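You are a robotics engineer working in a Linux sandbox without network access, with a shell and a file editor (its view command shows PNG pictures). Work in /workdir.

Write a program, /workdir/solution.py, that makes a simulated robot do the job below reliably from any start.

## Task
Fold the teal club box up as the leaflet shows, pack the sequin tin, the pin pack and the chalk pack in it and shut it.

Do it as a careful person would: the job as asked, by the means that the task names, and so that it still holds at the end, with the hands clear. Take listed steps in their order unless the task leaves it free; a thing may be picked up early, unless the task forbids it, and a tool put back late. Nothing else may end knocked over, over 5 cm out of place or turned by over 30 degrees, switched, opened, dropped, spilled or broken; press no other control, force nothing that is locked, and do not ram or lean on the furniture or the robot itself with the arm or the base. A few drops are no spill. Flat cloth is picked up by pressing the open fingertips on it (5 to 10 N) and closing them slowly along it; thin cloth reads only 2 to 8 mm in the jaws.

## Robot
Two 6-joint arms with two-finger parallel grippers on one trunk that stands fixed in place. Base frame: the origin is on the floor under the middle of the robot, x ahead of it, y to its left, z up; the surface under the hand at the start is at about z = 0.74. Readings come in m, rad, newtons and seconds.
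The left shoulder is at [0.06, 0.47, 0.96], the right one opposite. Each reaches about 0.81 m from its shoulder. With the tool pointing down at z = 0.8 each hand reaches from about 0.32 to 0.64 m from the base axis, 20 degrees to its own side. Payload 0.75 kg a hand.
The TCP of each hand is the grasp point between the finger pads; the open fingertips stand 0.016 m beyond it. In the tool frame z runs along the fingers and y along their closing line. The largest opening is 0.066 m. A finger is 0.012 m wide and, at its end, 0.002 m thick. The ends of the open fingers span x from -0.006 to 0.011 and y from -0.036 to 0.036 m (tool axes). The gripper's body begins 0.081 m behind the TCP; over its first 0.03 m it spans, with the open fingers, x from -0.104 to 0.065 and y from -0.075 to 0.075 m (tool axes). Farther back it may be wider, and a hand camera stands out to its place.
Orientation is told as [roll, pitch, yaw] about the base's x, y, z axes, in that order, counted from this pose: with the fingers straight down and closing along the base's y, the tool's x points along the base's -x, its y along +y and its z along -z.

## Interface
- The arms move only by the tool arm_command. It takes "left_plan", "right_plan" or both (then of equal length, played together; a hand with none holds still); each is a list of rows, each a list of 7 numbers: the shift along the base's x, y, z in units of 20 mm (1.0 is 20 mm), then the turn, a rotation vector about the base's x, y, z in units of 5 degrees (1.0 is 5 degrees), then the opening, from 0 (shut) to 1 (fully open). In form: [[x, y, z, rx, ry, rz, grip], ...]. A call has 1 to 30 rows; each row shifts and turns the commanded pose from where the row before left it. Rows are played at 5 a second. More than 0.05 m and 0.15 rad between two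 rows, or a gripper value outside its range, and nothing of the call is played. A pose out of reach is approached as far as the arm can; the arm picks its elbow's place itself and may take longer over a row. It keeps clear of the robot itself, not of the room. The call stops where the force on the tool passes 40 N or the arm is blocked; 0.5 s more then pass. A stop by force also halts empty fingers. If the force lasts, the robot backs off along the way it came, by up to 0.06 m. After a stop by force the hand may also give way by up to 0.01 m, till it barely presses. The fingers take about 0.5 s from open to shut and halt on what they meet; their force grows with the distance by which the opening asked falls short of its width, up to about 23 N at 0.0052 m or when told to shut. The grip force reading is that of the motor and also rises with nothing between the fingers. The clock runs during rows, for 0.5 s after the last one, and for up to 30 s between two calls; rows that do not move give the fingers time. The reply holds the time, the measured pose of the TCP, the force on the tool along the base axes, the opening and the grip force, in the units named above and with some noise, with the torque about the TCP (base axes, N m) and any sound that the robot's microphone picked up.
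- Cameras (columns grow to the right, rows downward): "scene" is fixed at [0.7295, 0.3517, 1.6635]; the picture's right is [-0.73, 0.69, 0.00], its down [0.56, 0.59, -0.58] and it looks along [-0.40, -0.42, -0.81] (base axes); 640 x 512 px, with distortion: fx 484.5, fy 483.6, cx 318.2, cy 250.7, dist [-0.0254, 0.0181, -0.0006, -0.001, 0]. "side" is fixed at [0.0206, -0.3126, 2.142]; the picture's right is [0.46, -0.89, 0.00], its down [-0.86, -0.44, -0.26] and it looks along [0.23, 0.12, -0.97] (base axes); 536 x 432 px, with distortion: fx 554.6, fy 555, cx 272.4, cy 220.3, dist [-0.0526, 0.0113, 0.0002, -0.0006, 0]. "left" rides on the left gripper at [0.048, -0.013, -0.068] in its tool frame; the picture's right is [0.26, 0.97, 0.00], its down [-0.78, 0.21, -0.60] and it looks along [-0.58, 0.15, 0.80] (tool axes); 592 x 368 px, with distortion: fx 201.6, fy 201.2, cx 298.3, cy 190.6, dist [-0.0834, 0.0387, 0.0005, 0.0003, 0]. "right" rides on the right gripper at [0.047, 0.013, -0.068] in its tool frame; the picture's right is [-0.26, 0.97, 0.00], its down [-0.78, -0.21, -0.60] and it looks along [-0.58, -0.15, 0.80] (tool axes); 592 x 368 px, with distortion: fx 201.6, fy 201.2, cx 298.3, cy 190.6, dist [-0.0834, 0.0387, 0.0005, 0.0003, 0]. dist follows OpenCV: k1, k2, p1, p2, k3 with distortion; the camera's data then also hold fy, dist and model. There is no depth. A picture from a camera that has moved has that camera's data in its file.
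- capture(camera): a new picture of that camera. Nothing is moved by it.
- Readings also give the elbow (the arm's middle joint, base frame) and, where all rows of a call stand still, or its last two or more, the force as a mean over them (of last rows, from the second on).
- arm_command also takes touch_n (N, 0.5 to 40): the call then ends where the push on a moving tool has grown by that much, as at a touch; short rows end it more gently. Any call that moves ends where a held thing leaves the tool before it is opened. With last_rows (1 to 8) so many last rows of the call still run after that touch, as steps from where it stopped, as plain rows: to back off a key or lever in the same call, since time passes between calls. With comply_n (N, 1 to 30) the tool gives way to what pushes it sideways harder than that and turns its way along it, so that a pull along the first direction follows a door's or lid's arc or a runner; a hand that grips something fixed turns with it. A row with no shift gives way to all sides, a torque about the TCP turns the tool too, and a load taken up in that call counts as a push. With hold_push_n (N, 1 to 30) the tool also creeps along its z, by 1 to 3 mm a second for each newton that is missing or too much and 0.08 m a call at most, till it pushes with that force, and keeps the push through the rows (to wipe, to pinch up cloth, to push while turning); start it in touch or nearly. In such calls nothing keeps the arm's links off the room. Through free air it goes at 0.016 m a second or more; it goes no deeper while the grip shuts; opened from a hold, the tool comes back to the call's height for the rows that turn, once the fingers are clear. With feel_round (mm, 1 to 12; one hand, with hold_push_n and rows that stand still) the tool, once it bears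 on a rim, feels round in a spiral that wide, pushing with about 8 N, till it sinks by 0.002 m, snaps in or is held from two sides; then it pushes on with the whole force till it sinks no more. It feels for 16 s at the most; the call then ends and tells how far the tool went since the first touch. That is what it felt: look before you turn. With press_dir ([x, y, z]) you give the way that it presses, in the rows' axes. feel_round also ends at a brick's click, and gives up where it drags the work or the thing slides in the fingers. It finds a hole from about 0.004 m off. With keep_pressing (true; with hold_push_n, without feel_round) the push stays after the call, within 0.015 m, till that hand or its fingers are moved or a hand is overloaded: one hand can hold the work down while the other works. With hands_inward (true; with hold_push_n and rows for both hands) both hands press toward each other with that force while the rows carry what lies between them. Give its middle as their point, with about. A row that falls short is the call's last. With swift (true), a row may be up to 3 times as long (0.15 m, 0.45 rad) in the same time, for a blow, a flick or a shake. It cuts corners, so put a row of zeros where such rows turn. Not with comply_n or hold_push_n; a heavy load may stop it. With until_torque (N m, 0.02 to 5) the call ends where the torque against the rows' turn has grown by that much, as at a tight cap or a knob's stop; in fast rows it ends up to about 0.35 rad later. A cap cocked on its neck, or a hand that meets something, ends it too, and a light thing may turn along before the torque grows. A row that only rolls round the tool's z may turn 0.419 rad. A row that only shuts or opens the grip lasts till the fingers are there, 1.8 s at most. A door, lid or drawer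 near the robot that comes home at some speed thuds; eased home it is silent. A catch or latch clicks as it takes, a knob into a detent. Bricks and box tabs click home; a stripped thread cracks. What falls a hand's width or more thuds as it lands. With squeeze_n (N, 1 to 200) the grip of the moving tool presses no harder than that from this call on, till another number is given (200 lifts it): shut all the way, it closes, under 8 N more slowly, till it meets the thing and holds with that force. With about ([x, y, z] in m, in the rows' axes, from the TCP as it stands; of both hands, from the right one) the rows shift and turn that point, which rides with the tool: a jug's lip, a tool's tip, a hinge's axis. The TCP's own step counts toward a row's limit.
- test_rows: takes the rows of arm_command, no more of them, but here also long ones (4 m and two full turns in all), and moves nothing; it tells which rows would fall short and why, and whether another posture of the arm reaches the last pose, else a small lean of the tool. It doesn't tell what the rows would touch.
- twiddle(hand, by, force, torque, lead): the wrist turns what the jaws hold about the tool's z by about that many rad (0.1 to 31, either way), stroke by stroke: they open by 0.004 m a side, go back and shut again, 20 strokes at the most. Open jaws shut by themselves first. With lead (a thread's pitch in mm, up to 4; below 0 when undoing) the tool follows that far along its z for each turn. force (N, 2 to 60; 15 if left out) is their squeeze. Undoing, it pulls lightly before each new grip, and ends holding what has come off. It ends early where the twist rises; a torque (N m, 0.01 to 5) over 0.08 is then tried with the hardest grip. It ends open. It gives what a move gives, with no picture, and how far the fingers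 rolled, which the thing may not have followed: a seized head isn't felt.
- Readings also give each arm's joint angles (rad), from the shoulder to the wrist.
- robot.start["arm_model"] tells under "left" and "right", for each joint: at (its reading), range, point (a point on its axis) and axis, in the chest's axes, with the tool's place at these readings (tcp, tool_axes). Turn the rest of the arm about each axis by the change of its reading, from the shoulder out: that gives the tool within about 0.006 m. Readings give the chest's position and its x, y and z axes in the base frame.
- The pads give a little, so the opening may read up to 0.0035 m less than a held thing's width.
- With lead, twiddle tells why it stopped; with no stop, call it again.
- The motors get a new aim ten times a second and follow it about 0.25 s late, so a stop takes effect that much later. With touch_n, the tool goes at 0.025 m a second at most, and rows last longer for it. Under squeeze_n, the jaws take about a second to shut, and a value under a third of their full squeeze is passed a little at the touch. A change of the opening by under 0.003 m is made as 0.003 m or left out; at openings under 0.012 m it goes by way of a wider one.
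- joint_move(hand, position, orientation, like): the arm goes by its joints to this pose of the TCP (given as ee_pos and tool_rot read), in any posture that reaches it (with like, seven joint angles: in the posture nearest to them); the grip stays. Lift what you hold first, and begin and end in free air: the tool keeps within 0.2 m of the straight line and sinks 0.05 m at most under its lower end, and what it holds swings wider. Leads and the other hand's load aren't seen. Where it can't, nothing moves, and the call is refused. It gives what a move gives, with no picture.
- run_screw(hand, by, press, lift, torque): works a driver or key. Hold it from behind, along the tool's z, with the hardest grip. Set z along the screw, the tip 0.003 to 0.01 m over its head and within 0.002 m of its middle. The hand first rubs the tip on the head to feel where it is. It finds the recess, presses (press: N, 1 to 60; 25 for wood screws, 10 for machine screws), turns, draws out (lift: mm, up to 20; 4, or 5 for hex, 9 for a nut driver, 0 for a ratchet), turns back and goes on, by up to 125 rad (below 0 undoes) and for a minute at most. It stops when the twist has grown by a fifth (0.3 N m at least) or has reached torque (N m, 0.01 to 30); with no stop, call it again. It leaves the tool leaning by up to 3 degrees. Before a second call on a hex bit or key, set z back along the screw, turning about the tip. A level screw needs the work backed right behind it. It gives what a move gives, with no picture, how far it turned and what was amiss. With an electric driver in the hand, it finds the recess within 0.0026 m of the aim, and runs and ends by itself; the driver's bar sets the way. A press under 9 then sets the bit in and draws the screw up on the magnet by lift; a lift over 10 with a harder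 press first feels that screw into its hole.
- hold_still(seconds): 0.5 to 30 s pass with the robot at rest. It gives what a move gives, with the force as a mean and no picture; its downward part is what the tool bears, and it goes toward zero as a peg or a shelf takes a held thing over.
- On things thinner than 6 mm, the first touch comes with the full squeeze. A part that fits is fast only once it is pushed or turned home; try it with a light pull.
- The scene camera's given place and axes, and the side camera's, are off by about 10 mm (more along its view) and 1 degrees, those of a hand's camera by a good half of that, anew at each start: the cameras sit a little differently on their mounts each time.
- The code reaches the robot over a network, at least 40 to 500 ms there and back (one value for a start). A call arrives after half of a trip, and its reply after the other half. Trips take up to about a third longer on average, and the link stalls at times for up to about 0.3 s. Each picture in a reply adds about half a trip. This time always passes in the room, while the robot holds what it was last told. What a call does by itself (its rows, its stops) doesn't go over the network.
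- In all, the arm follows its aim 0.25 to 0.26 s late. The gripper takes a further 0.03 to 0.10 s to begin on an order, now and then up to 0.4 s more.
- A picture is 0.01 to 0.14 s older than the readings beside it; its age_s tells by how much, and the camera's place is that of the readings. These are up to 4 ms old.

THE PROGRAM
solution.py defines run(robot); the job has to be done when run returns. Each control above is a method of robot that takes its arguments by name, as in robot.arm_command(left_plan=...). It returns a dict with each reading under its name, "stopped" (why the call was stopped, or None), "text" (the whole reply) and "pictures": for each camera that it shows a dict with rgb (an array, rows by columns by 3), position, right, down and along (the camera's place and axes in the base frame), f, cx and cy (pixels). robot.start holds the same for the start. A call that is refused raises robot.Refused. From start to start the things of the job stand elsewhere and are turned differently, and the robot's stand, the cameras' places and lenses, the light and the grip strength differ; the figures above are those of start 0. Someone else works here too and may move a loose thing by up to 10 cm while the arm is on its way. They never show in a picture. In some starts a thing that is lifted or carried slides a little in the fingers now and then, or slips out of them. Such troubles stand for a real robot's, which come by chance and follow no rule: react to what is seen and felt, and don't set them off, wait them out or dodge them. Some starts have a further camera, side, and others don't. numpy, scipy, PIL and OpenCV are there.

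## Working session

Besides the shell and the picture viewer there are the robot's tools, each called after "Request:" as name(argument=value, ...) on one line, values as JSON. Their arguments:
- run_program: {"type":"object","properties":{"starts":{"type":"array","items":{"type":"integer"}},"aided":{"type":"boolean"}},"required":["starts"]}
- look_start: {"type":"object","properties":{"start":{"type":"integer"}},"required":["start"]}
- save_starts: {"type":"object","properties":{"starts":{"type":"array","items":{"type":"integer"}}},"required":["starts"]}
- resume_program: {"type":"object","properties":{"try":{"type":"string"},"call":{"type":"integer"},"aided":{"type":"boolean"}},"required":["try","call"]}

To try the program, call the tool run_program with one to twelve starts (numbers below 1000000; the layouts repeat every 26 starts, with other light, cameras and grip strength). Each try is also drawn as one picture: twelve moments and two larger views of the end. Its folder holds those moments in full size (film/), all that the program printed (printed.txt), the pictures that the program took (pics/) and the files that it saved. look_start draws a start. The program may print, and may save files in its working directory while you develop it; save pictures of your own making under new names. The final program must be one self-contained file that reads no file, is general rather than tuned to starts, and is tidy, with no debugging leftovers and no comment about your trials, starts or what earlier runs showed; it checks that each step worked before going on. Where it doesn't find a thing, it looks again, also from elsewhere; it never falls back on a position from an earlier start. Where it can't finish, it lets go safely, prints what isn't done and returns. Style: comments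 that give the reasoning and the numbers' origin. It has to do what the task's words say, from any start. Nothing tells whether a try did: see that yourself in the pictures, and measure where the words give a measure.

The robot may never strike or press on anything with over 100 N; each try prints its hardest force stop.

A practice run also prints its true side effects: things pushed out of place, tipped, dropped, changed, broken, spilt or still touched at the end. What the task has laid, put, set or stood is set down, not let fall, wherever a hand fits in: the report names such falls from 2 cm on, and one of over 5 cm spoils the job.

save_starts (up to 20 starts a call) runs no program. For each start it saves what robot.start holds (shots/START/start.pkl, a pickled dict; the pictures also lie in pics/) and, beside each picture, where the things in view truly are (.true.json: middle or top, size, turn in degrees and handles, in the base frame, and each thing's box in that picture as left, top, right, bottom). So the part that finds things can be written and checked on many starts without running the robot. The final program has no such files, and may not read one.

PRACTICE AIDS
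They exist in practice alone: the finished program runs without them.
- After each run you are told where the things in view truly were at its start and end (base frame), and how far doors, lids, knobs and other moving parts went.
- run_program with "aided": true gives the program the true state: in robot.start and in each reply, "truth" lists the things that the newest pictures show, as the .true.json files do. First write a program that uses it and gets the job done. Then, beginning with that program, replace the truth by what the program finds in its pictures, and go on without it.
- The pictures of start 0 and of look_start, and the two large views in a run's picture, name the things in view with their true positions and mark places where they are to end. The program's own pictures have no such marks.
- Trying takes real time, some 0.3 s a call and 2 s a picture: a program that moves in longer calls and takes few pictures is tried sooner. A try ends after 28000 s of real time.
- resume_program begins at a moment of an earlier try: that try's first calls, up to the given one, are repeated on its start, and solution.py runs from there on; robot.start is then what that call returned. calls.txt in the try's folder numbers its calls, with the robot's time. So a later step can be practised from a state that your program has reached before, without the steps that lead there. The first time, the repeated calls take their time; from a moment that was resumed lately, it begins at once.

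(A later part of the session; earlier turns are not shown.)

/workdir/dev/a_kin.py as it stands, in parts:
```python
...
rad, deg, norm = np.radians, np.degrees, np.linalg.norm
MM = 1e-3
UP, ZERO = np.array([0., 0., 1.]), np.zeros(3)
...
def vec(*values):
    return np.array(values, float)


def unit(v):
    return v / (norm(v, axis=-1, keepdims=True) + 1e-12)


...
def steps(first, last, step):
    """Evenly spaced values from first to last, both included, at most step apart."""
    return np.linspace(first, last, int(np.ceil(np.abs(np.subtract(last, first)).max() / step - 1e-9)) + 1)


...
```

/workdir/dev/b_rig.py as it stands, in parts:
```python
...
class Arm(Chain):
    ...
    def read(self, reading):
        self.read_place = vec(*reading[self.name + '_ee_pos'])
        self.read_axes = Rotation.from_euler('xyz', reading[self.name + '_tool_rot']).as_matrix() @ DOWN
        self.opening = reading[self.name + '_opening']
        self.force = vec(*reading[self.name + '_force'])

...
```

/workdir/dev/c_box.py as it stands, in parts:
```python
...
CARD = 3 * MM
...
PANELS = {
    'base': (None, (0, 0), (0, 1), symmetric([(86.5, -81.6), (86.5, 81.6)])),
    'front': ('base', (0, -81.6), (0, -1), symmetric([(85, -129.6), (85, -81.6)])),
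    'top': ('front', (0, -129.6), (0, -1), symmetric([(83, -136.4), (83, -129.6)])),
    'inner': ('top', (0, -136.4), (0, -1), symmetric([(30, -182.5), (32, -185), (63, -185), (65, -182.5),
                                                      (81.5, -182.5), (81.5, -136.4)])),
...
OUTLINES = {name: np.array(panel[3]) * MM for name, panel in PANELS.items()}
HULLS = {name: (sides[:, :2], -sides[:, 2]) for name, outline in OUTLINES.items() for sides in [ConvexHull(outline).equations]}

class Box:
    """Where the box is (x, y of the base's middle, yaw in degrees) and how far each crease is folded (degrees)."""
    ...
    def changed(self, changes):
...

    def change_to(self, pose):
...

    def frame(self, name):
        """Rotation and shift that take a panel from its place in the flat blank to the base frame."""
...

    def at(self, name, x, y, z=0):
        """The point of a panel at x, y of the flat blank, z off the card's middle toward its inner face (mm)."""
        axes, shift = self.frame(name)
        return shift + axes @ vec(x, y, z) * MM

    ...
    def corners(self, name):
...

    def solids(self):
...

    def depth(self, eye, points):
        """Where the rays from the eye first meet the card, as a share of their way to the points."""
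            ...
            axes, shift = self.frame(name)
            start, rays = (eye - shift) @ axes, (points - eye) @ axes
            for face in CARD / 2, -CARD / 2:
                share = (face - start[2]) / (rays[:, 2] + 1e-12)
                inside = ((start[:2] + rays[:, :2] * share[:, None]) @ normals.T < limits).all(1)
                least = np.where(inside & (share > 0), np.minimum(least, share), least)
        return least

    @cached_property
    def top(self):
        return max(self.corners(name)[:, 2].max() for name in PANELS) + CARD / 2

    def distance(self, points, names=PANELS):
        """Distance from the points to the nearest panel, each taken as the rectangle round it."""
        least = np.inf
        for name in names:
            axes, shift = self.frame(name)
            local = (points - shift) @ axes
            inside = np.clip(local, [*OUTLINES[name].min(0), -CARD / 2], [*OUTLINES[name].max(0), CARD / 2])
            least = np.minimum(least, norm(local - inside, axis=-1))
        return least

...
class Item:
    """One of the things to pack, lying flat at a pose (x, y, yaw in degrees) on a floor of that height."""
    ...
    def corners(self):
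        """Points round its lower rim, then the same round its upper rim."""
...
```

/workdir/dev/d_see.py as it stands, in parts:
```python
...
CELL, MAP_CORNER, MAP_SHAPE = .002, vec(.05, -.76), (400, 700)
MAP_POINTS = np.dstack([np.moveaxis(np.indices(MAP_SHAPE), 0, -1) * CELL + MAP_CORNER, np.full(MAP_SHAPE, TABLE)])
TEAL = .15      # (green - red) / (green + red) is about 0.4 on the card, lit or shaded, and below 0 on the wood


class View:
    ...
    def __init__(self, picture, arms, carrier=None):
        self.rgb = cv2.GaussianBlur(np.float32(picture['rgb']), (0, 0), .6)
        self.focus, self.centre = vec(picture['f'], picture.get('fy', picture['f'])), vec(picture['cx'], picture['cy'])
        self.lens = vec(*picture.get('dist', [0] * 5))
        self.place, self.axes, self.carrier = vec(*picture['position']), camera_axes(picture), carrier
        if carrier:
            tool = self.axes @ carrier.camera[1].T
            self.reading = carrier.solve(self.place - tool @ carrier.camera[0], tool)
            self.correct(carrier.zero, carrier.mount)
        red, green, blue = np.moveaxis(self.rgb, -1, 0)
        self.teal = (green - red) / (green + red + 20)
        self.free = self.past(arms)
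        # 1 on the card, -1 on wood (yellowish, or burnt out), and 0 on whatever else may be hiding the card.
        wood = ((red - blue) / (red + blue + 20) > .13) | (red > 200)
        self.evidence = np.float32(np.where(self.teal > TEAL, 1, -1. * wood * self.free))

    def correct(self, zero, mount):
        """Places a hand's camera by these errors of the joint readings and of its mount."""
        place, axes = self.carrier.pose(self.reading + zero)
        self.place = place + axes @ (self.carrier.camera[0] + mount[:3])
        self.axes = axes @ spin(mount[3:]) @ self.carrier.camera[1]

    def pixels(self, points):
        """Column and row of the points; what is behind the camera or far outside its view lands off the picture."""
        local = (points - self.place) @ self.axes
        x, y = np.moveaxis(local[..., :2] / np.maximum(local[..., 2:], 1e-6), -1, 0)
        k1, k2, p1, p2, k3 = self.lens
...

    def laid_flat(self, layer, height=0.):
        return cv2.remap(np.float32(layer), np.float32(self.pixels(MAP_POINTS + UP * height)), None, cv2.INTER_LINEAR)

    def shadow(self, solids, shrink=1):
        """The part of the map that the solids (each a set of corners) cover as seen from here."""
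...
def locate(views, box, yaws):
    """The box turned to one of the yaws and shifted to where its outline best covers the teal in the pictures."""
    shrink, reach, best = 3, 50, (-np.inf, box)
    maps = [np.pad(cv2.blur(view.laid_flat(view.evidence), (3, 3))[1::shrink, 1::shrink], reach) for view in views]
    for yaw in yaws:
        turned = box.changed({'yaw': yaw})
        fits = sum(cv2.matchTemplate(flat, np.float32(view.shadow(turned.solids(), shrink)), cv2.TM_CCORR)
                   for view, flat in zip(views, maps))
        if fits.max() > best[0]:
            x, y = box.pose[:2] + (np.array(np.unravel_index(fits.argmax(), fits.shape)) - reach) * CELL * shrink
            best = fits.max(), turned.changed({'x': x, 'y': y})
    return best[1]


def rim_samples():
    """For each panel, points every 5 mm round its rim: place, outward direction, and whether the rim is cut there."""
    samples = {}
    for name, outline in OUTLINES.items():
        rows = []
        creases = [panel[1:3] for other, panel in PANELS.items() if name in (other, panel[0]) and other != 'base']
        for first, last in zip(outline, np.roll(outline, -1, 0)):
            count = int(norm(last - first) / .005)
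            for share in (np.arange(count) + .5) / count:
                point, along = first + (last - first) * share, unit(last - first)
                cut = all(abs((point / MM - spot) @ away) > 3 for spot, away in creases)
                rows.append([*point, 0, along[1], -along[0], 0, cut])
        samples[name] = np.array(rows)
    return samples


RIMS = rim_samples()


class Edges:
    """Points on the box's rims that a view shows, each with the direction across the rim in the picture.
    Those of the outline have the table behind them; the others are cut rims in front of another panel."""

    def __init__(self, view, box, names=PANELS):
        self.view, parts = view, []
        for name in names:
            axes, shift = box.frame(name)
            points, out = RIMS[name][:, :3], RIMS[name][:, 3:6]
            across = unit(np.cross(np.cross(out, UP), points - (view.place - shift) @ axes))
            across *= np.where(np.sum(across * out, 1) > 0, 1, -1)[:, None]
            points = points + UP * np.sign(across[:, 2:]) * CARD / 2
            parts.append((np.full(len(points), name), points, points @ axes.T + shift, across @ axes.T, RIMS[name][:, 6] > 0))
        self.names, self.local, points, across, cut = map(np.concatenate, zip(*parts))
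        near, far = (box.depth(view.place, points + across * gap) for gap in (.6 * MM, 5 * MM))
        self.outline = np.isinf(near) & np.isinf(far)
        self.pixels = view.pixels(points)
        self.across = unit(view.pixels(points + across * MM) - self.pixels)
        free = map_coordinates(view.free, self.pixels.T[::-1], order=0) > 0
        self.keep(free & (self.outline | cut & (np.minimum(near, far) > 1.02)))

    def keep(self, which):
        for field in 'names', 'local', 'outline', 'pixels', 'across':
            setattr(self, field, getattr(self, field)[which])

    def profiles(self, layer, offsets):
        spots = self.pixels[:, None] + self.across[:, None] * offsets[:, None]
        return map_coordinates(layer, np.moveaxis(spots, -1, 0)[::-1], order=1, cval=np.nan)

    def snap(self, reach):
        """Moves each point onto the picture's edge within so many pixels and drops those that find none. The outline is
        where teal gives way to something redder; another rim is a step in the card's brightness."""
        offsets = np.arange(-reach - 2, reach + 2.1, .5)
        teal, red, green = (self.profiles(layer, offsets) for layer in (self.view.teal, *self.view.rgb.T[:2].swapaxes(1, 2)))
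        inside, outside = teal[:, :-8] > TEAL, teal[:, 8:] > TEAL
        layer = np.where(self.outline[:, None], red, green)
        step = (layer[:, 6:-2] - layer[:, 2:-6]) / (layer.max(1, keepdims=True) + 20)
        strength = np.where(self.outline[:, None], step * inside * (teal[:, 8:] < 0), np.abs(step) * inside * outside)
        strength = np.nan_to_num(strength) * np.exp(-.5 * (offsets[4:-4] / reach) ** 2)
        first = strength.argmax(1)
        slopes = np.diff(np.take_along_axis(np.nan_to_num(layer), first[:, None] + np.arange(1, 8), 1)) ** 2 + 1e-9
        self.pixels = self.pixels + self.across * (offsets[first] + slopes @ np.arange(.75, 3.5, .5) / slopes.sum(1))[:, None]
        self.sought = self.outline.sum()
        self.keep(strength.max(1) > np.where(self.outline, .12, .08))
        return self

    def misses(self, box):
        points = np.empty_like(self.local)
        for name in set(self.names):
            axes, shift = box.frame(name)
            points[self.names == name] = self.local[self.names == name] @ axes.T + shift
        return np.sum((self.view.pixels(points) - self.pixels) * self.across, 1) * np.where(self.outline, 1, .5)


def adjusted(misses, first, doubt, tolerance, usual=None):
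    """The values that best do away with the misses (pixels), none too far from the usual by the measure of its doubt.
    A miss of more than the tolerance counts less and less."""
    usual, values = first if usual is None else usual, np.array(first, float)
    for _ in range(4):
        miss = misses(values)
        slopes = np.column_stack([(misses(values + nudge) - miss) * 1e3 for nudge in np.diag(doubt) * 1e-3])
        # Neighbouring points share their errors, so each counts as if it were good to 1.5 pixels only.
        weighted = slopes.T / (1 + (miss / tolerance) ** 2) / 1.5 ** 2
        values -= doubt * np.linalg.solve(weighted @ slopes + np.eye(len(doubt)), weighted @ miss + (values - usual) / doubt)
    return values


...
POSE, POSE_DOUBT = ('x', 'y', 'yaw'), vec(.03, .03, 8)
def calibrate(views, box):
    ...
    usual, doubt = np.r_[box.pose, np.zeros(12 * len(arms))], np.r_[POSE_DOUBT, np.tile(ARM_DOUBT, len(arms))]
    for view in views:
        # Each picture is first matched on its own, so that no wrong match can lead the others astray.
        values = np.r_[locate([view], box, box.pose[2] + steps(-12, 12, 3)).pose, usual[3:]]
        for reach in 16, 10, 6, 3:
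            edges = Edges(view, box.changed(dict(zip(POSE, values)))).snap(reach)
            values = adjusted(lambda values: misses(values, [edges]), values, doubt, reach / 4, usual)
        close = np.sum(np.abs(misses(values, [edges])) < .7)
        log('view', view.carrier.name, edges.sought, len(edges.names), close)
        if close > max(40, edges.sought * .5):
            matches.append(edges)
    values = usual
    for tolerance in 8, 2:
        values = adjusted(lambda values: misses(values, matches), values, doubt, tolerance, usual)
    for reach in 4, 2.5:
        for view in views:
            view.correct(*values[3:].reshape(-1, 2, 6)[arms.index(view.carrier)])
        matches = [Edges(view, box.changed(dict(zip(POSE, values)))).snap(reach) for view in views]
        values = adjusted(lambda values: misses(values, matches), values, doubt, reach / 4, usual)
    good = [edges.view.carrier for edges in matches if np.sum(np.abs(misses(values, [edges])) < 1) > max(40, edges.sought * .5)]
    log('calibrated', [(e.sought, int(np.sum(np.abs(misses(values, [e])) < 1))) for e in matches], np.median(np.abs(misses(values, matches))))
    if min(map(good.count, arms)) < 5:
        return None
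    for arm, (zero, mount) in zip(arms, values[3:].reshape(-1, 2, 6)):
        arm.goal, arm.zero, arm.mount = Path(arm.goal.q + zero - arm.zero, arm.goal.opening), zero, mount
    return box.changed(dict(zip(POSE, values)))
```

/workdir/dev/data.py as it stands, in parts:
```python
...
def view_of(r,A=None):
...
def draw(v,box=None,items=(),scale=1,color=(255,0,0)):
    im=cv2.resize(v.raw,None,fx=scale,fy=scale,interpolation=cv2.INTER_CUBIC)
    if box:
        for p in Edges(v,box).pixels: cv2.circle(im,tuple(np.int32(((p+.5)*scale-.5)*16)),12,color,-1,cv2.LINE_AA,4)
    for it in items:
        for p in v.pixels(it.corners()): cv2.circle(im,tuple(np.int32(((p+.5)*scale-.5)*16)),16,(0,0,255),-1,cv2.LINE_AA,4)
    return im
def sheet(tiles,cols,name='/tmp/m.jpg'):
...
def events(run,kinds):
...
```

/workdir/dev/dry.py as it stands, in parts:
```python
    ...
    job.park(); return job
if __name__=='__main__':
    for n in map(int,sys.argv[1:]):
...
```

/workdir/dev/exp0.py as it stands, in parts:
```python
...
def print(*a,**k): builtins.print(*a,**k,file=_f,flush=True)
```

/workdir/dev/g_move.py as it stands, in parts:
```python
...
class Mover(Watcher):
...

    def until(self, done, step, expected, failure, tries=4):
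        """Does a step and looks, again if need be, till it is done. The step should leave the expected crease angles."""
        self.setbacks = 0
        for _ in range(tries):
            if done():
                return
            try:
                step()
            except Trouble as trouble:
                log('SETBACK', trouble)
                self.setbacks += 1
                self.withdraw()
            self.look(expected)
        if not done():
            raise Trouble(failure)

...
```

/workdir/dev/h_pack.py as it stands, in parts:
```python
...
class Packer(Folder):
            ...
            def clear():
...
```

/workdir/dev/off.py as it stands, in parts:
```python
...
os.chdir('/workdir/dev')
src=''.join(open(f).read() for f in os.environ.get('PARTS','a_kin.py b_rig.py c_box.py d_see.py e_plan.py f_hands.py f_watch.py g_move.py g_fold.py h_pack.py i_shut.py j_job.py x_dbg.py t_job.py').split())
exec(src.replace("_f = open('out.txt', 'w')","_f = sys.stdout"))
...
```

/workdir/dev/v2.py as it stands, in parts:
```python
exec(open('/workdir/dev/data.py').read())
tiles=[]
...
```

View /tmp/m.jpg

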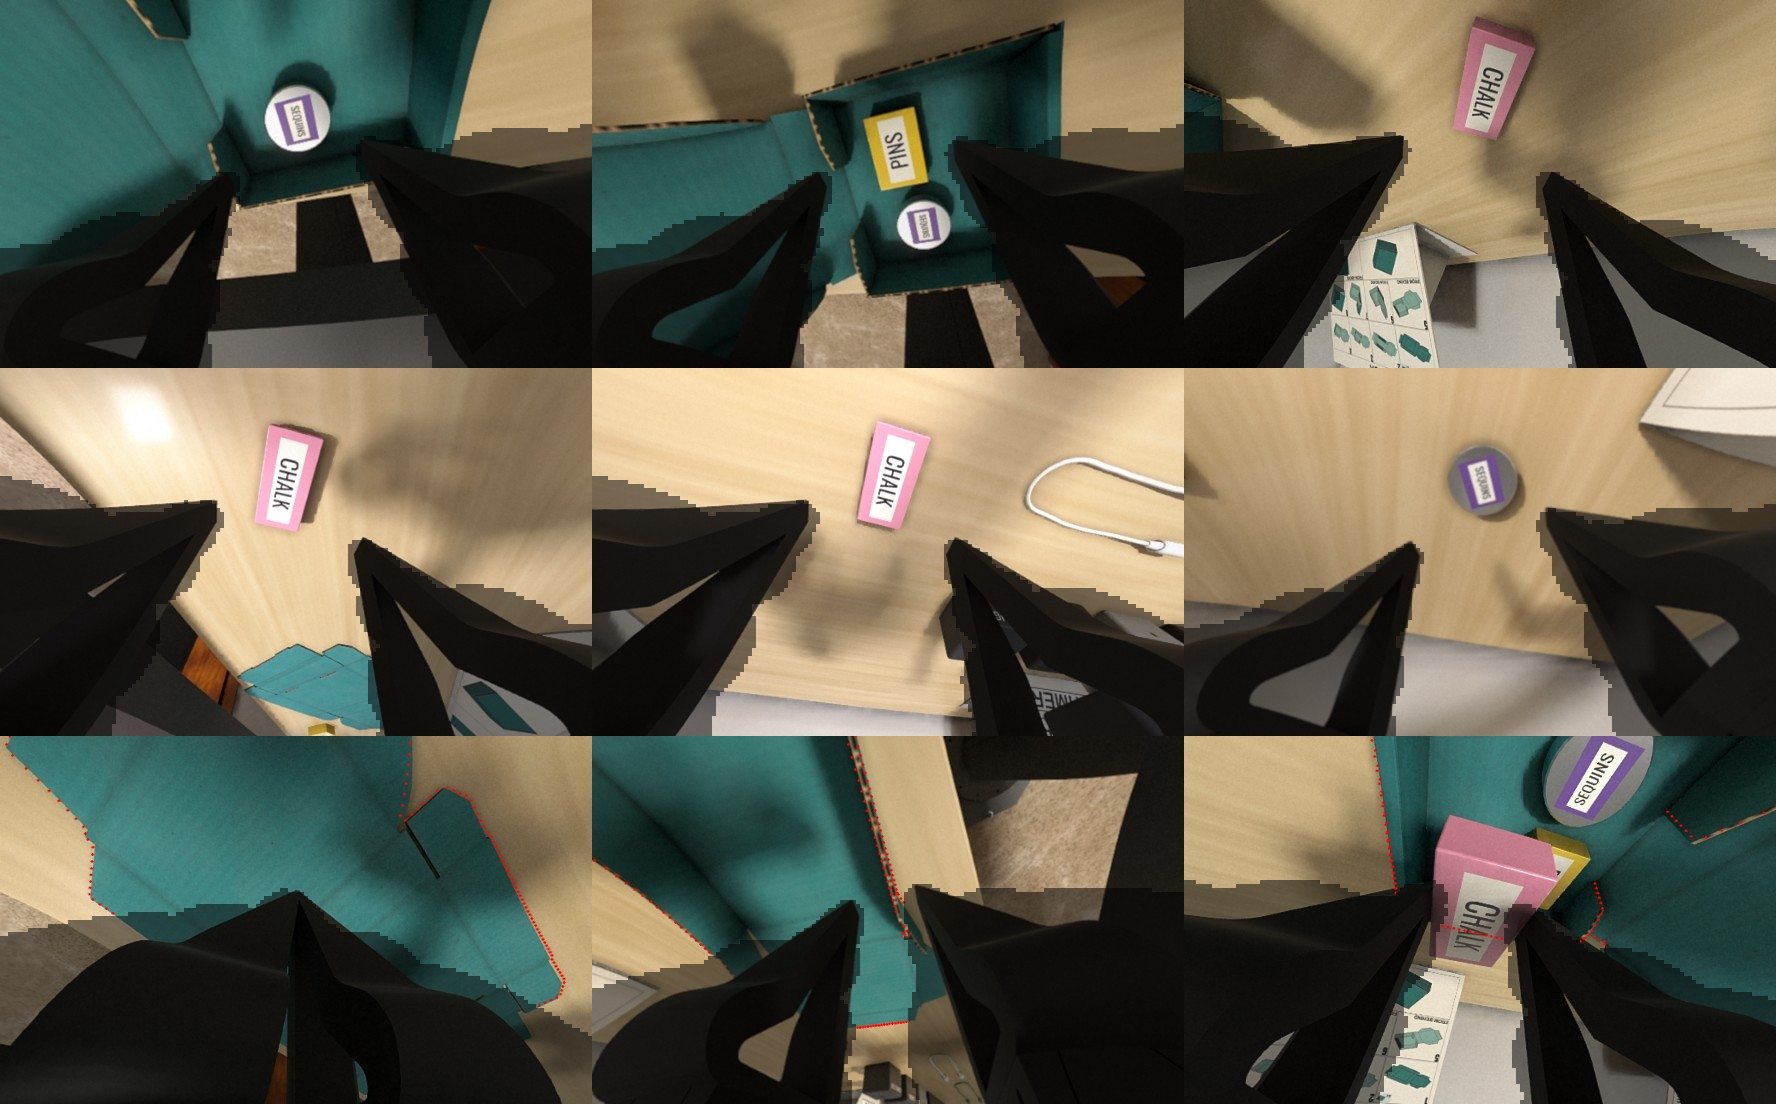

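```bash
cd /workdir/dev; cp -r /workdir/dev /tmp/dev_bak_ctx7; python3 - <<'E'
s=open('d_see.py').read()
s=s.replace('''        self.evidence = np.float32(np.where(self.teal > TEAL, 1, -1. * wood * self.free))
''','''        self.evidence = np.float32(np.where(self.teal > TEAL, 1, -1. * wood * self.free))
        # A cut rim is a thin brown line with teal on both sides.
        disc = cv2.getStructuringElement(cv2.MORPH_ELLIPSE, (9, 9))
        self.lines = cv2.morphologyEx(red, cv2.MORPH_TOPHAT, disc) * (cv2.morphologyEx(self.teal, cv2.MORPH_CLOSE, disc) > TEAL)

    def ignore(self, corners):
        """Leaves out the part of the picture that a thing with these corners covers."""
        if ((corners - self.place) @ self.axes[:, 2]).min() > .01:
            cover = cv2.fillConvexPoly(np.zeros_like(self.free), cv2.convexHull(np.int32(self.pixels(corners))), 1)
            for layer in self.free, self.evidence, self.lines:
                layer[cv2.dilate(cover, np.ones((5, 5))) > 0] = 0
''')
a=s.index('class Edges:'); b=s.index('    def keep(self, which):')
s=s[:a]+'''class Edges:
    """Points on the box's rims that a view shows, each with the direction across the rim in the picture.
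    Those of the outline have the table behind them; the others are cut rims in front of another panel."""

    def __init__(self, view, box):
        self.view, self.names, self.local = view, RIM_NAMES, RIMS[:, :3]
        axes = np.array([box.frame(name)[0] for name in PANELS])[RIM_PANELS]
        points, out, normal = self.points(box), (axes @ RIMS[:, 3:6, None])[..., 0], axes[..., 2]
        rays = unit(points - view.place)
        across = unit(np.cross(np.cross(out, normal), rays))
        across *= np.where(np.sum(across * out, 1) > 0, 1, -1)[:, None]
        face, facing = np.sign(np.sum(across * normal, 1)) * CARD / 2, -np.sum(rays * out, 1) * RIMS[:, 6]
        near, far, within = box.depth(view.place, np.concatenate(
            [points + normal * face[:, None] + across * gap * MM for gap in (.6, 5, -6)])).reshape(3, -1)
        self.outline = np.isinf(near) & np.isinf(far)
        # The teal ends short of the outline where a brown cut face is turned to the camera.
        self.local = self.local + UP * (face * self.outline * np.where(facing > 0, -1, 1))[:, None]
        points = self.points(box)
        self.pixels = view.pixels(points)
        self.across = unit(view.pixels(points + across * MM) - self.pixels)
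        free = map_coordinates(view.free, self.pixels.T[::-1], order=0) > 0
        self.keep(free & (within < 9) & (self.outline | (facing > .4) & (np.minimum(near, far) > 1.02) & (far < 9)))

    def points(self, box):
        points = np.empty_like(self.local)
        for name in PANELS:
            axes, shift = box.frame(name)
            points[self.names == name] = self.local[self.names == name] @ axes.T + shift
        return points

'''+s[b:]
a=s.index('    def snap(self, reach):'); b=s.index('def adjusted(')
s=s[:a]+'''    def snap(self, reach):
        """Moves each point onto the picture's edge within so many pixels and drops those that find none."""
        offsets = np.arange(-reach - 2, reach + 2.1, .5)
        teal, red, lines = (self.profiles(layer, offsets) for layer in (self.view.teal, self.view.rgb[..., 0], self.view.lines))
        step = (red[:, 6:-2] - red[:, 2:-6]) / (red.max(1, keepdims=True) + 20) * (teal[:, :-8] > TEAL) * (teal[:, 8:] < 0)
        strength = np.nan_to_num(np.where(self.outline[:, None], step / .12, lines[:, 4:-4] / LINE))
        strength *= np.exp(-.5 * (offsets[4:-4] / reach) ** 2)
        first = strength.argmax(1)
        weights = np.where(self.outline[:, None], np.diff(red), lines[:, 1:] + lines[:, :-1])
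        weights = np.take_along_axis(np.nan_to_num(weights), first[:, None] + np.arange(1, 7), 1) ** 2 + 1e-9
        self.pixels = self.pixels + self.across * (offsets[first] + weights @ np.arange(.75, 3.5, .5) / weights.sum(1))[:, None]
        self.sought = self.names
        self.keep(strength.max(1) > 1)
        return self

    def misses(self, box):
        return np.sum((self.view.pixels(self.points(box)) - self.pixels) * self.across, 1)


'''+s[b:]
a=s.index('def rim_samples():'); b=s.index('class Edges:')
s=s[:a]+'''def rim_samples():
    """Points every 5 mm round each panel: place, outward direction, whether the rim is cut there, and the panel's number."""
    for number, (name, outline) in enumerate(OUTLINES.items()):
        creases = [panel[1:3] for other, panel in PANELS.items() if name in (other, panel[0]) and other != 'base']
        for first, last in zip(outline, np.roll(outline, -1, 0)):
            count = int(norm(last - first) / .005)
            for share in (np.arange(count) + .5) / count:
                point, along = first + (last - first) * share, unit(last - first)
                cut = all(abs((point / MM - spot) @ away) > 3 for spot, away in creases)
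                yield *point, 0, along[1], -along[0], 0, cut, number


RIMS = np.array(list(rim_samples()))
RIM_PANELS = RIMS[:, 7].astype(int)


'''+s[b:]
s=s.replace("self.view, self.names, self.local = view, RIM_NAMES, RIMS[:, :3]","self.view, self.panels, self.local = view, RIM_PANELS, RIMS[:, :3]")
s=s.replace('''        points = np.empty_like(self.local)
        for name in PANELS:
            axes, shift = box.frame(name)
            points[self.names == name] = self.local[self.names == name] @ axes.T + shift
        return points
''','''        axes, shifts = (stack[self.panels] for stack in box.stacks)
        return (axes @ self.local[..., None])[..., 0] + shifts
''').replace("axes = np.array([box.frame(name)[0] for name in PANELS])[RIM_PANELS]","axes = box.stacks[0][RIM_PANELS]")
s=s.replace("for field in 'names',","for field in 'panels',").replace("self.sought = self.names","self.sought = self.panels")
s=s.replace("edges.sought, len(edges.names), close","len(edges.sought), len(edges.panels), close").replace("edges.sought * .5","len(edges.sought) * .5").replace("(e.sought,","(len(e.sought),")
s=s.replace("below 0 on the wood\n","below 0 on the wood\nLINE = 20       # by so much at least a cut rim is redder than the card beside it\n")
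s+='''

def agreement(views, box):
    """How well the box explains the pictures: the teal that it covers less the wood, in map cells, and the brown lines
    under its cut rims."""
    total = 0
    for view in views:
        edges = Edges(view, box)
        edges.keep(~edges.outline)
        lines = np.nan_to_num(edges.profiles(view.lines, vec(-1, 0, 1))).max(1)
        total += cv2.mean(view.flat_evidence * view.shadow(box.solids()))[0] * np.prod(MAP_SHAPE) + 12 * np.sum(np.minimum(lines / LINE / 2, 1) - .4)
    return total


def refined(views, box, creases, reaches):
    """The box with its pose and those creases matched to the pictures' edges, and for each panel the number of points
    that should be seen and of those that are."""
    keys = [*POSE, *creases]
    values = usual = vec(*(box.state[key] for key in keys))
    doubt = np.r_[POSE_DOUBT, [5.] * len(creases)]

    def misses(values):
        trial = box.changed(dict(zip(keys, values)))
        return np.concatenate([edges.misses(trial) for edges in matches])

    for reach in reaches:
        matches = [Edges(view, box).snap(reach) for view in views]
        values = adjusted(misses, values, doubt, reach / 3, usual)
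        box = box.changed(dict(zip(keys, values)))
    sought, found = (np.concatenate([getattr(edges, field) for edges in matches]) for field in ('sought', 'panels'))
    return box, *(np.bincount(panels, minlength=len(PANELS)) for panels in (sought, found[np.abs(misses(values)) < 1.5]))


def recognise(views, box, expected, turn=12):
    """Finds the box anew, and tells which share of its rims is where it should be. Every angle is tried for the creases
    that were worked on and for those whose panels don't match; the others are only refined, or left lying flat."""
    guesses = box, box.changed(expected)
    box = max((locate(views, guess, box.pose[2] + steps(-turn, turn, 3)) for guess in guesses[:1 + bool(expected)]),
              key=lambda guess: agreement(views, guess))
    loose = [*expected]
    for _ in range(3):
        box, *_ = refined(views, box, [], (6, 4))
        for crease in sorted(loose, key=list(PANELS).index):
            def merit(angle):
                off = min(abs(angle - guess.state[crease]) for guess in guesses)
                return agreement(views, box.changed({crease: angle})) - min(off, 20) - off / 10
            angles = np.r_[box.state[crease], -40 if 'ear' in crease else 0:125:4]
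            box = box.changed({crease: max(angles, key=merit)})
        box, sought, found = refined(views, box, [name for name in PANELS if box.state[name] or name in loose], (5, 3, 2.5))
        poor = [name for name, lacking in zip(PANELS, found < sought * .6 - 3) if lacking]
        loose = {name for panel in poor for name in (panel, PANELS[panel][0])} - {'base', None}
        log('fit', found.sum(), sought.sum(), {n: (f, s) for n, f, s in zip(PANELS, found.tolist(), sought.tolist()) if n in poor})
        if not loose:
            break
    return box, found.sum() / max(sought.sum(), 100)
'''
s=s.replace('''    def laid_flat(self, layer, height=0.):''','''    @cached_property
    def flat_evidence(self):
        return self.laid_flat(self.evidence)

    def laid_flat(self, layer, height=0.):''').replace("view.laid_flat(view.evidence), (3, 3)","view.flat_evidence, (3, 3)")
open('d_see.py','w').write(s)
s=open('c_box.py').read()
s=s.replace('''    def at(self, name''','''    @cached_property
    def stacks(self):
        """All panels' rotations and all their shifts."""
        return [np.array(stack) for stack in zip(*map(self.frame, PANELS))]

    def at(self, name''')
open('c_box.py','w').write(s)
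E
grep -n "flat_evidence" d_see.py
cat > v3.py <<'E'
exec(open('/workdir/dev/data.py').read())
def short(k): return ''.join(w[0] for w in k.split()) if ' ' in k else k
LOG=[]
def log(*a): LOG.append(a)
def views_of(vs):
    out=[]
    for x in vs:
        v=view_of(x); out.append(v)
        for n,(pose,floor) in x['items'].items(): v.ignore(Item(n,pose,floor).corners())
    return out
if __name__=='__main__':
  run=sys.argv[1]; E=list(events(run,['look'])); tiles=[]
  for i in map(int,sys.argv[2:]) if sys.argv[2:] else range(len(E)):
    r,vs=E[i]; V=views_of(vs); t=time.process_time(); LOG.clear()
    b,q=recognise(V,Box(r['before']),r['expected']); T=Box(r['true']); d=T.change_to(b.pose)
    print(i,'%.1fs q%.2f'%(time.process_time()-t,q),'%.1f %.1f %.1f'%(d[0]*1e3,d[1]*1e3,d[2]),' '.join('%s %.0f/%.0f'%(short(k),b.state[k],T.state[k]) for k in PANELS if abs(b.state[k]-T.state[k])>2.5),len(LOG),{short(k):v for k,v in LOG[-1][-1].items()} or '')
    tiles+=[draw(v,b,scale=1.6)[:420] for v in V]
  if sys.argv[2:]: sheet(tiles,2)
E
python3 v3.py 061_start23
```

```text
71:    def flat_evidence(self):
91:    maps = [np.pad(cv2.blur(view.flat_evidence, (3, 3))[1::shrink, 1::shrink], reach) for view in views]
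236:        total += cv2.mean(view.flat_evidence * view.shadow(box.solids()))[0] * np.prod(MAP_SHAPE) + 12 * np.sum(np.minimum(lines / LINE / 2, 1) - .4)
0 0.3s q0.92 -0.1 3.8 0.4  1 
1 0.3s q0.93 -0.4 4.4 0.5  1 
2 2.1s q0.94 -0.3 3.8 0.5 rbe -9/-15 1 
3 2.1s q0.93 0.8 3.7 0.5 lw -3/0 1 
4 0.4s q0.88 0.9 3.9 0.9  1 
5 1.0s q0.85 0.8 4.1 0.8 rfe -12/-15 1 
6 1.0s q0.85 0.4 3.7 0.8  1 
7 1.0s q0.85 0.1 4.0 0.8 top -3/0 rs 76/73 lw -3/0 1 
8 2.2s q0.85 -0.6 3.3 0.5 front 5/0 top -10/0 3 {'front': (6, 16)}
9 3.9s q0.88 -0.8 3.6 0.4 front 4/0 top -8/0 lw -3/0 3 {'front': (3, 11), 'lfe': (13, 28)}
10 2.9s q0.83 0.3 3.6 0.7 top 5/10 3 {'base': (0, 32), 'front': (6, 16)}
11 1.5s q0.91 0.0 3.8 0.8  3 {'front': (6, 17)}
12 1.7s q0.93 0.7 3.1 0.9 top 89/80 inner 90/99 rfe 81/90 lfe 82/90 1 
13 0.4s q0.93 1.6 3.4 0.5 lw -3/0 1 
14 0.9s q0.93 2.0 2.5 0.8 flap 66/68 lbe 85/89 lw -2/0 1 
15 0.9s q0.92 0.9 3.2 0.7  1 
16 2.7s q0.80 1.2 3.0 0.9 rw 85/91 lbe 86/89 3 {'rs': (33, 69)}
17 0.8s q0.88 1.4 3.7 0.5 rw 88/91 1 
18 1.2s q0.87 0.4 3.4 0.4  1 
19 0.4s q0.89 0.9 2.1 0.6  1 
20 2.9s q0.71 -1.4 0.7 0.3 front 94/90 flap 52/56 rfe 84/90 rbe 93/98 lfe 86/90 lbe 84/89 3 {'front': (7, 17), 'lid': (13, 42), 'rfe': (5, 17), 'lfe': (2, 14)}
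21 4.0s q0.77 -1.2 0.3 0.3 front 93/90 flap 52/56 rfe 85/90 rbe 92/98 lfe 85/90 lbe 83/89 3 {'front': (5, 16), 'rfe': (6, 17), 'lfe': (3, 19)}
22 0.4s q0.85 0.8 2.7 0.3 rw 88/90 1 
23 2.9s q0.74 -0.6 4.7 0.4 ls 97/89 3 {'ls': (5, 44)}
24 2.8s q0.82 -1.0 2.2 0.6 lid 109/95 rbe 98/92 3 {'front': (26, 64)}
25 1.5s q0.79 -0.0 2.6 0.5  3 {'front': (16, 52)}
```

```bash
cd /workdir/dev; python3 - <<'E'
s=open('data.py').read()
s=s.replace('''        for p in Edges(v,box).pixels: cv2.circle(im,tuple(np.int32(((p+.5)*scale-.5)*16)),12,color,-1,cv2.LINE_AA,4)''','''        for e,c in (Edges(v,box),color),(Edges(v,box).snap(2.5),(0,0,255)):
            for p in e.pixels: cv2.circle(im,tuple(np.int32(((p+.5)*scale-.5)*16)),14,c,-1,cv2.LINE_AA,4)''')
open('data.py','w').write(s)
E
python3 v3.py 061_start9; python3 v3.py 061_start0; python3 v3.py 061_start23 20 23 24 >/dev/null
```

```text
0 0.3s q0.86 -1.4 -2.2 -0.3  1 
1 0.3s q0.91 -2.5 -1.0 -0.5  1 
2 0.3s q0.91 -2.7 -0.9 -0.6  1 
3 0.3s q0.93 -2.0 -0.8 -0.6 lw -5/0 1 
4 1.8s q0.86 -2.0 -0.4 -0.5 lw -4/0 1 
5 1.9s q0.89 -1.0 -0.4 -0.7 rbe -17/-14 ls 3/6 lw -5/0 1 
6 4.3s q0.87 -1.0 -1.5 -0.4 lw -3/0 3 {'lbe': (22, 43)}
7 0.3s q0.85 -0.6 -0.8 -0.1 rbe -17/-14 1 
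8 1.0s q0.83 -0.7 -0.3 -0.2  1 
9 2.0s q0.85 -1.0 -0.8 -0.3  3 
10 3.0s q0.86 -0.7 -1.2 -0.4 lw -7/0 3 {'front': (2, 9)}
11 1.0s q0.90 -1.4 -1.2 -0.4  1 
12 1.0s q0.84 -1.9 -1.5 -0.6 rs 67/71 1 
13 3.8s q0.77 -1.3 -1.7 -0.4 front 56/53 inner -2/1 rs 68/72 3 {'base': (0, 32), 'front': (6, 16), 'ls': (32, 89)}
14 1.5s q0.91 -1.1 -1.6 -0.3  3 {'front': (5, 15)}
15 1.8s q0.92 -0.8 -1.7 -0.4 rfe 80/90 lfe 81/90 lbe 85/87 1 
16 0.4s q0.93 -1.2 -0.3 -0.4 lw -5/0 1 
17 0.9s q0.94 -0.9 -0.5 -0.4 lw -4/0 1 
18 0.8s q0.84 -1.1 -1.8 -0.3 flap 65/67 rw 87/90 1 
19 0.8s q0.90 -1.3 -0.3 -0.5 lw -3/0 1 
20 0.3s q0.86 -1.1 -0.5 -0.5 lw -5/0 1 
21 0.8s q0.91 -1.2 -1.5 -0.6 lid -3/0 1 
22 0.4s q0.92 -1.5 -1.0 -0.6 lid -3/0 1 
23 1.4s q0.95 -2.8 -1.5 -0.7 rw 87/90 1 
24 0.4s q0.85 -0.1 -1.7 -0.7  1 {'base': (1, 9)}
25 1.7s q0.87 0.3 -1.3 -0.7 lid 1/4 3 {'back': (14, 31)}
26 1.7s q0.87 0.1 -1.5 -0.7 lid 2/4 3 {'back': (14, 31)}
27 0.4s q0.89 -0.5 -1.8 -0.7 rw 86/90 1 
28 3.1s q0.78 -0.2 -0.6 -0.7 flap 60/57 rs 85/89 ls 96/90 lbe 87/90 3 {'ls': (2, 41)}
29 1.6s q0.92 -0.3 -1.2 -0.6 front 87/90 lid 109/95 1 
30 0.3s q0.92 -0.0 -1.1 -0.7 front 86/90 1 
0 0.3s q0.85 1.2 1.9 0.8  1 
1 0.3s q0.94 0.0 3.6 0.3  1 
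2 0.3s q0.94 0.1 3.3 0.7  1 
3 2.0s q0.93 -0.8 3.4 1.1 lfe 0/-15 lbe -24/-15 1 
4 3.1s q0.80 0.6 3.1 0.7 ls 89/86 3 {'front': (5, 14)}
5 0.4s q0.89 1.4 3.1 0.3 ls 90/86 1 
6 1.0s q0.82 0.1 3.6 0.8 lbe 77/80 1 
7 3.9s q0.79 0.2 3.8 0.8 top 3/0 ls 71/74 lbe 82/85 3 {'front': (0, 8), 'inner': (21, 47)}
8 3.0s q0.78 -0.2 3.6 0.6 top 3/0 ls 69/73 lbe 84/88 3 {'front': (0, 8), 'inner': (24, 47)}
9 1.0s q0.81 -0.8 4.7 0.7 rw -5/0 ls 77/80 1 
10 1.7s q0.85 0.1 3.6 0.8 ls 77/80 lbe 86/88 3 {'front': (1, 8)}
11 2.2s q0.82 -0.2 3.7 0.9 flap 4/0 ls 77/80 3 {'front': (2, 10)}
12 1.0s q0.79 -0.2 4.0 0.7  1 
13 1.0s q0.83 -0.4 3.7 0.8 rw -3/0 ls 67/70 1 
14 5.6s q0.60 -0.9 4.9 0.8 front 58/53 top 2/11 inner 3/0 rfe 83/81 rbe 89/92 ls 66/71 3 {'base': (0, 32), 'rs': (36, 89), 'rfe': (9, 28)}
15 2.8s q0.78 0.2 4.4 0.7 front 55/52 ls 73/87 3 {'rfe': (6, 17)}
16 4.0s q0.87 0.3 4.3 0.7 front 66/54 top -7/54 inner 88/39 rfe 53/87 ls 84/87 3 {'front': (1, 10)}
17 1.8s q0.83 -0.0 4.6 0.4 front 57/54 inner 32/39 rfe 56/87 ls 83/87 2 
18 4.9s q0.86 0.2 4.1 0.5 front 56/89 top 51/82 ls 83/86 3 {'front': (1, 12), 'rfe': (2, 12)}
19 2.0s q0.83 -1.5 3.4 1.0 top 50/54 ls 82/86 3 {'front': (2, 13)}
20 3.3s q0.82 0.1 3.9 0.7 front 56/53 inner 34/39 ls 83/87 3 {'front': (2, 11), 'rfe': (1, 13)}
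21 4.7s q0.86 0.1 4.7 0.7 front 57/89 top 51/82 inner 36/38 rfe 80/86 rbe 90/92 ls 83/86 lbe 85/88 3 {'front': (0, 11), 'rfe': (1, 12)}
22 4.8s q0.79 -0.2 4.1 0.5 front 58/53 top 49/54 rfe 84/86 ls 83/87 3 {'front': (3, 12), 'rfe': (1, 13)}
23 4.8s q0.85 0.2 4.6 0.4 front 53/89 top 49/82 rbe 89/92 ls 84/86 lbe 85/88 3 {'front': (0, 12), 'rfe': (1, 12)}
24 5.8s q0.80 -0.2 4.7 0.6 front 51/48 top 58/54 inner 30/39 rfe 52/86 lfe 80/84 3 {'front': (2, 11)}
25 4.9s q0.84 0.1 4.7 0.7 front 53/89 top 50/82 rfe 80/86 rbe 89/92 ls 84/86 lbe 84/88 3 {'front': (1, 11), 'rfe': (2, 12)}
```

View /tmp/m.jpg

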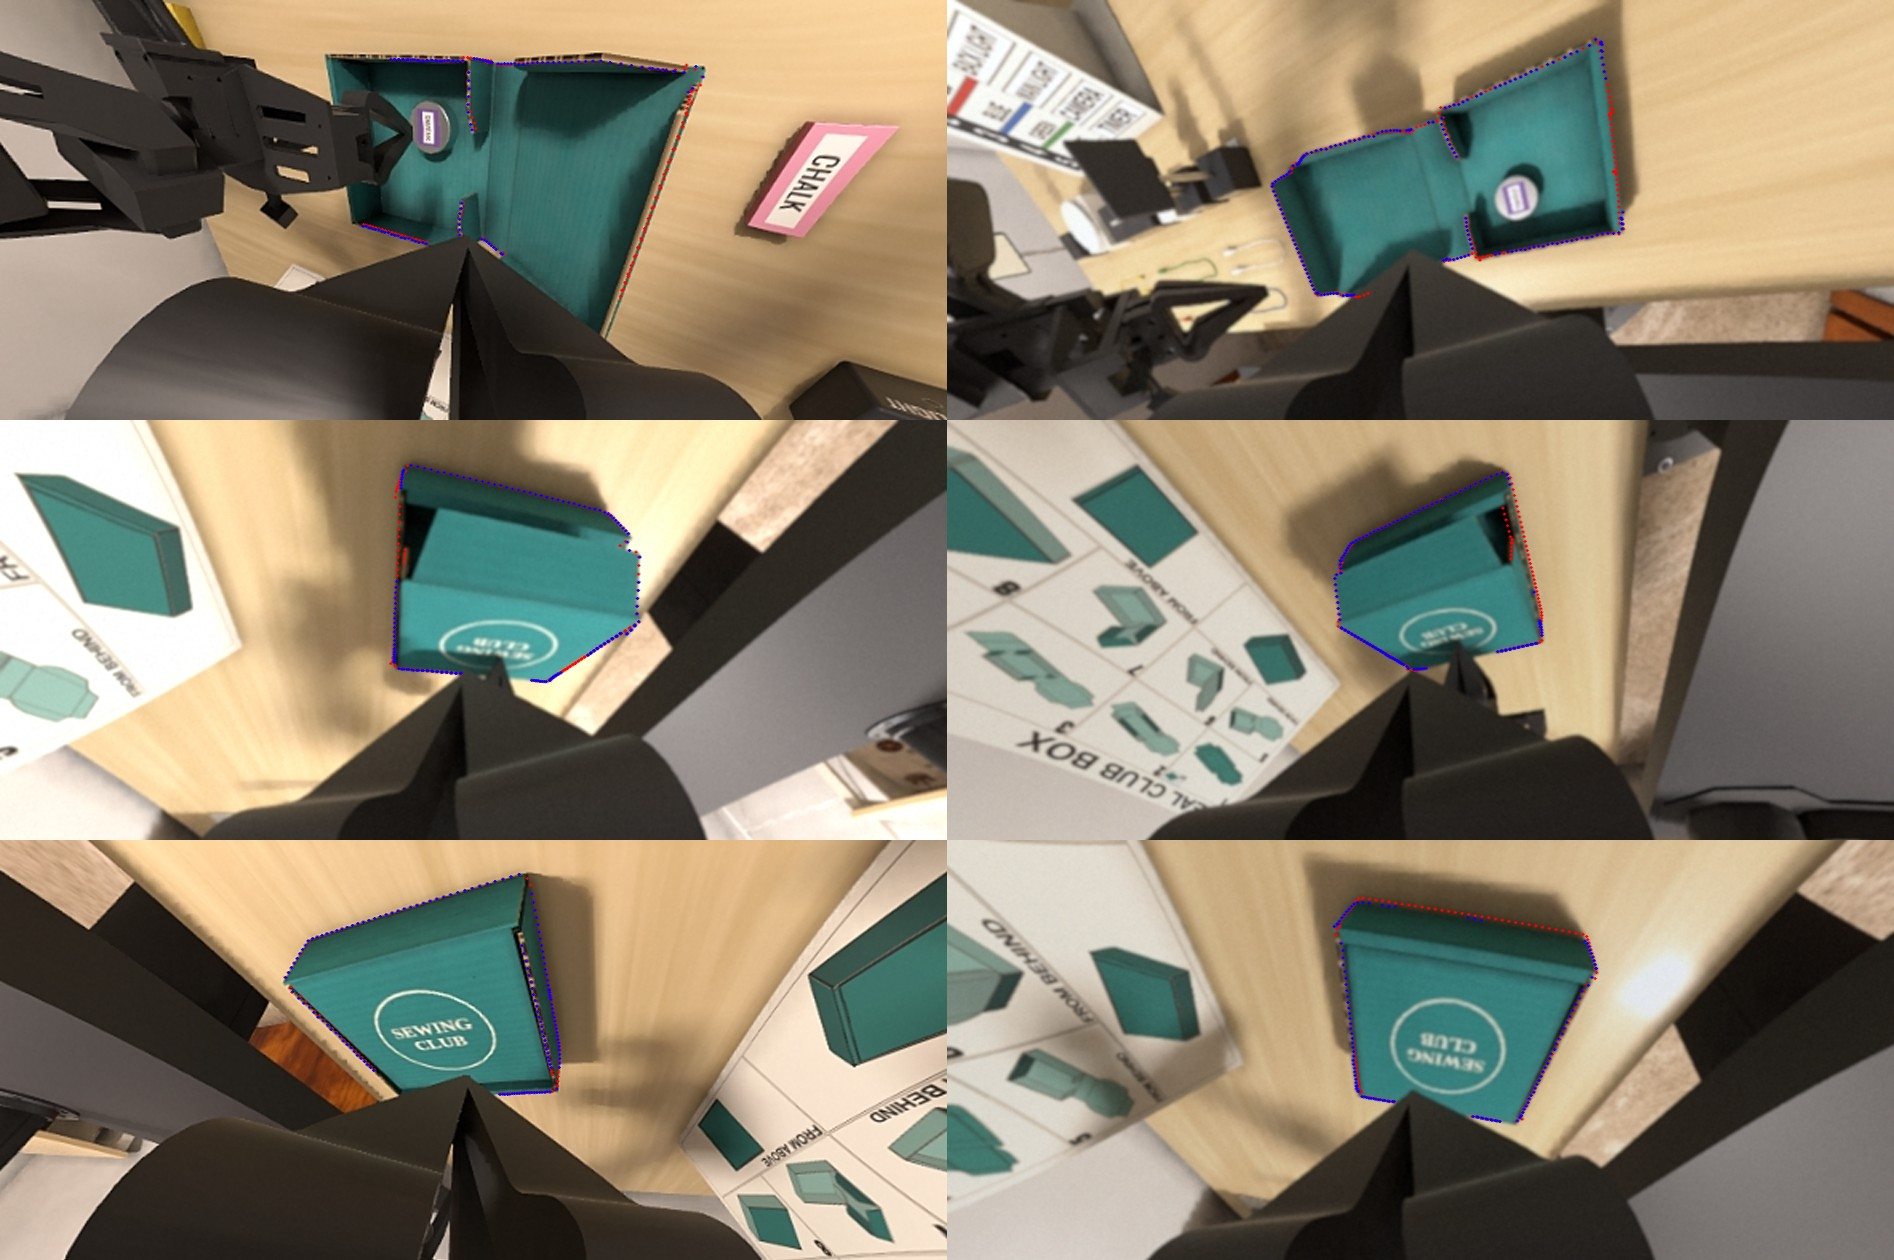

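```bash
cd /workdir/dev; python3 - <<'E'
s=open('d_see.py').read()
s=s.replace('''        teal, red, lines = (self.profiles(layer, offsets) for layer in (self.view.teal, self.view.rgb[..., 0], self.view.lines))
        step = (red[:, 6:-2] - red[:, 2:-6]) / (red.max(1, keepdims=True) + 20) * (teal[:, :-8] > TEAL) * (teal[:, 8:] < 0)
''','''        teal, red, lines = (self.profiles(layer, offsets) for layer in (self.view.teal, self.view.redness, self.view.lines))
        step = (red[:, 6:-2] - red[:, 2:-6]) / (np.ptp(red, axis=1)[:, None] + 10) * (teal[:, :-8] > TEAL) * (teal[:, 8:] < .03)
''').replace("step / .12","step / .2")
s=s.replace('''        self.teal = (green - red) / (green + red + 20)
''','''        self.redness, self.teal = red - green * KK, (green - red) / (green + red + 20)
''').replace("LINE = 20 ","KK = float(__import__('os').environ.get('KK',1))\nLINE = 20 ")
s=s.replace('''            angles = np.r_[box.state[crease], -40 if 'ear' in crease else 0:125:4]
            box = box.changed({crease: max(angles, key=merit)})
        box, sought, found = refined(views, box, [name for name in PANELS if box.state[name] or name in loose], (5, 3, 2.5))
        poor = [name for name, lacking in zip(PANELS, found < sought * .6 - 3) if lacking]
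''','''            box = box.changed({crease: max([box.state[crease], *steps(*RANGES[crease], 4)], key=merit)})
        box, sought, found = refined(views, box, [name for name in PANELS if box.state[name]], (5, 3, 2.5))
        box = box.changed({name: np.clip(box.state[name], *RANGES[name]) * (abs(box.state[name]) > 3) for name in PANELS})
        poor = [name for name, lacking in zip(PANELS, found < sought * .6 - 5) if lacking]
''')
open('d_see.py','w').write(s)
s=open('c_box.py').read()
s=s.replace("HULLS = {","RANGES = {name: (-40, 124) if 'ear' in name else (0, 108 if name == 'inner' else 96) for name in PANELS}\nHULLS = {")
open('c_box.py','w').write(s)
E
cat > v4.py <<'E'
exec(open('/workdir/dev/v3.py').read().split("if __name__")[0])
for run in sys.argv[1:]:
    D=[];A={};Q=[];M=[]
    for r,vs in events(run,['look']):
        T=Box(r['true'])
        if T.state['front']==89: continue
        V=views_of(vs); b,so,fo=refined(V,T,[n for n in PANELS if abs(T.state[n])>3],(8,5,3,2.5)); D.append(T.change_to(b.pose)*[1e3,1e3,1]); Q.append(fo.sum()/so.sum())
        M.append(np.median(np.abs(np.concatenate([Edges(v,b).snap(2.5).misses(b) for v in V]))))
        for n in PANELS:
            if abs(T.state[n])>3: A.setdefault(n,[]).append(b.state[n]-T.state[n])
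    print(run,'q %.2f med %.2f'%(np.mean(Q),np.mean(M)),np.mean(D,0),np.std(D,0),' '.join('%s %.1f~%.1f'%(short(n),np.mean(v),np.std(v)) for n,v in A.items() if n not in('top','inner')))
E
for k in 1 .6; do KK=$k python3 v4.py 061_start{23,9,0}; done
```

```text
061_start23 q 0.90 med 0.29 [0.6 3.1 0.6] [1.  1.2 0.2] rs 1.4~0.9 rfe -0.1~1.2 rbe -1.1~1.9 ls 0.4~1.8 lfe -0.8~1.4 lbe -1.9~1.4 front 1.5~2.0 flap -0.8~1.8 rw 1.0~1.5 lw 0.3~0.8 back 0.4~1.4 lid -0.0~1.7
061_start9 q 0.92 med 0.39 [-0.7 -1.3 -0.5] [0.6 0.6 0.2] rs 1.4~0.7 rfe -0.0~0.5 rbe -0.7~1.3 ls 0.6~1.3 lfe -0.3~0.7 lbe -1.6~1.0 front 0.4~1.6 flap -0.5~1.1 rw 0.2~0.6 lw -0.3~1.0 back 0.2~1.3 lid -0.3~1.4
061_start0 q 0.88 med 0.41 [0.5 3.8 0.8] [0.5 0.6 0.2] ls 0.5~0.9 lfe -0.1~1.6 lbe -0.6~1.3 rs -0.3~0.7 rfe -0.0~1.2 rbe -0.6~1.2 front 3.0~1.5
061_start23 q 0.89 med 0.31 [0.4 3.1 0.6] [0.9 1.2 0.2] rs 0.2~1.0 rfe 0.0~1.1 rbe -1.3~1.7 ls 0.3~1.0 lfe -0.6~1.0 lbe -1.8~1.5 front 1.2~2.0 flap -1.5~1.9 rw -0.2~1.5 lw 0.4~0.8 back 0.7~1.4 lid -0.5~1.3
061_start9 q 0.89 med 0.40 [-1.  -1.2 -0.5] [0.7 0.5 0.2] rs -0.0~0.9 rfe 0.2~0.5 rbe -0.8~1.0 ls 0.3~1.1 lfe -0.2~0.7 lbe -1.4~0.9 front 0.0~1.4 flap -0.9~1.4 rw -1.0~1.1 lw -0.2~1.0 back 0.7~1.1 lid -0.9~1.1
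061_start0 q 0.85 med 0.43 [0.2 3.7 0.8] [0.5 0.6 0.2] ls -1.1~1.8 lfe -0.1~1.3 lbe -0.5~2.0 rs 0.0~0.6 rfe 0.0~1.2 rbe -0.8~1.1 front 3.0~1.2
```

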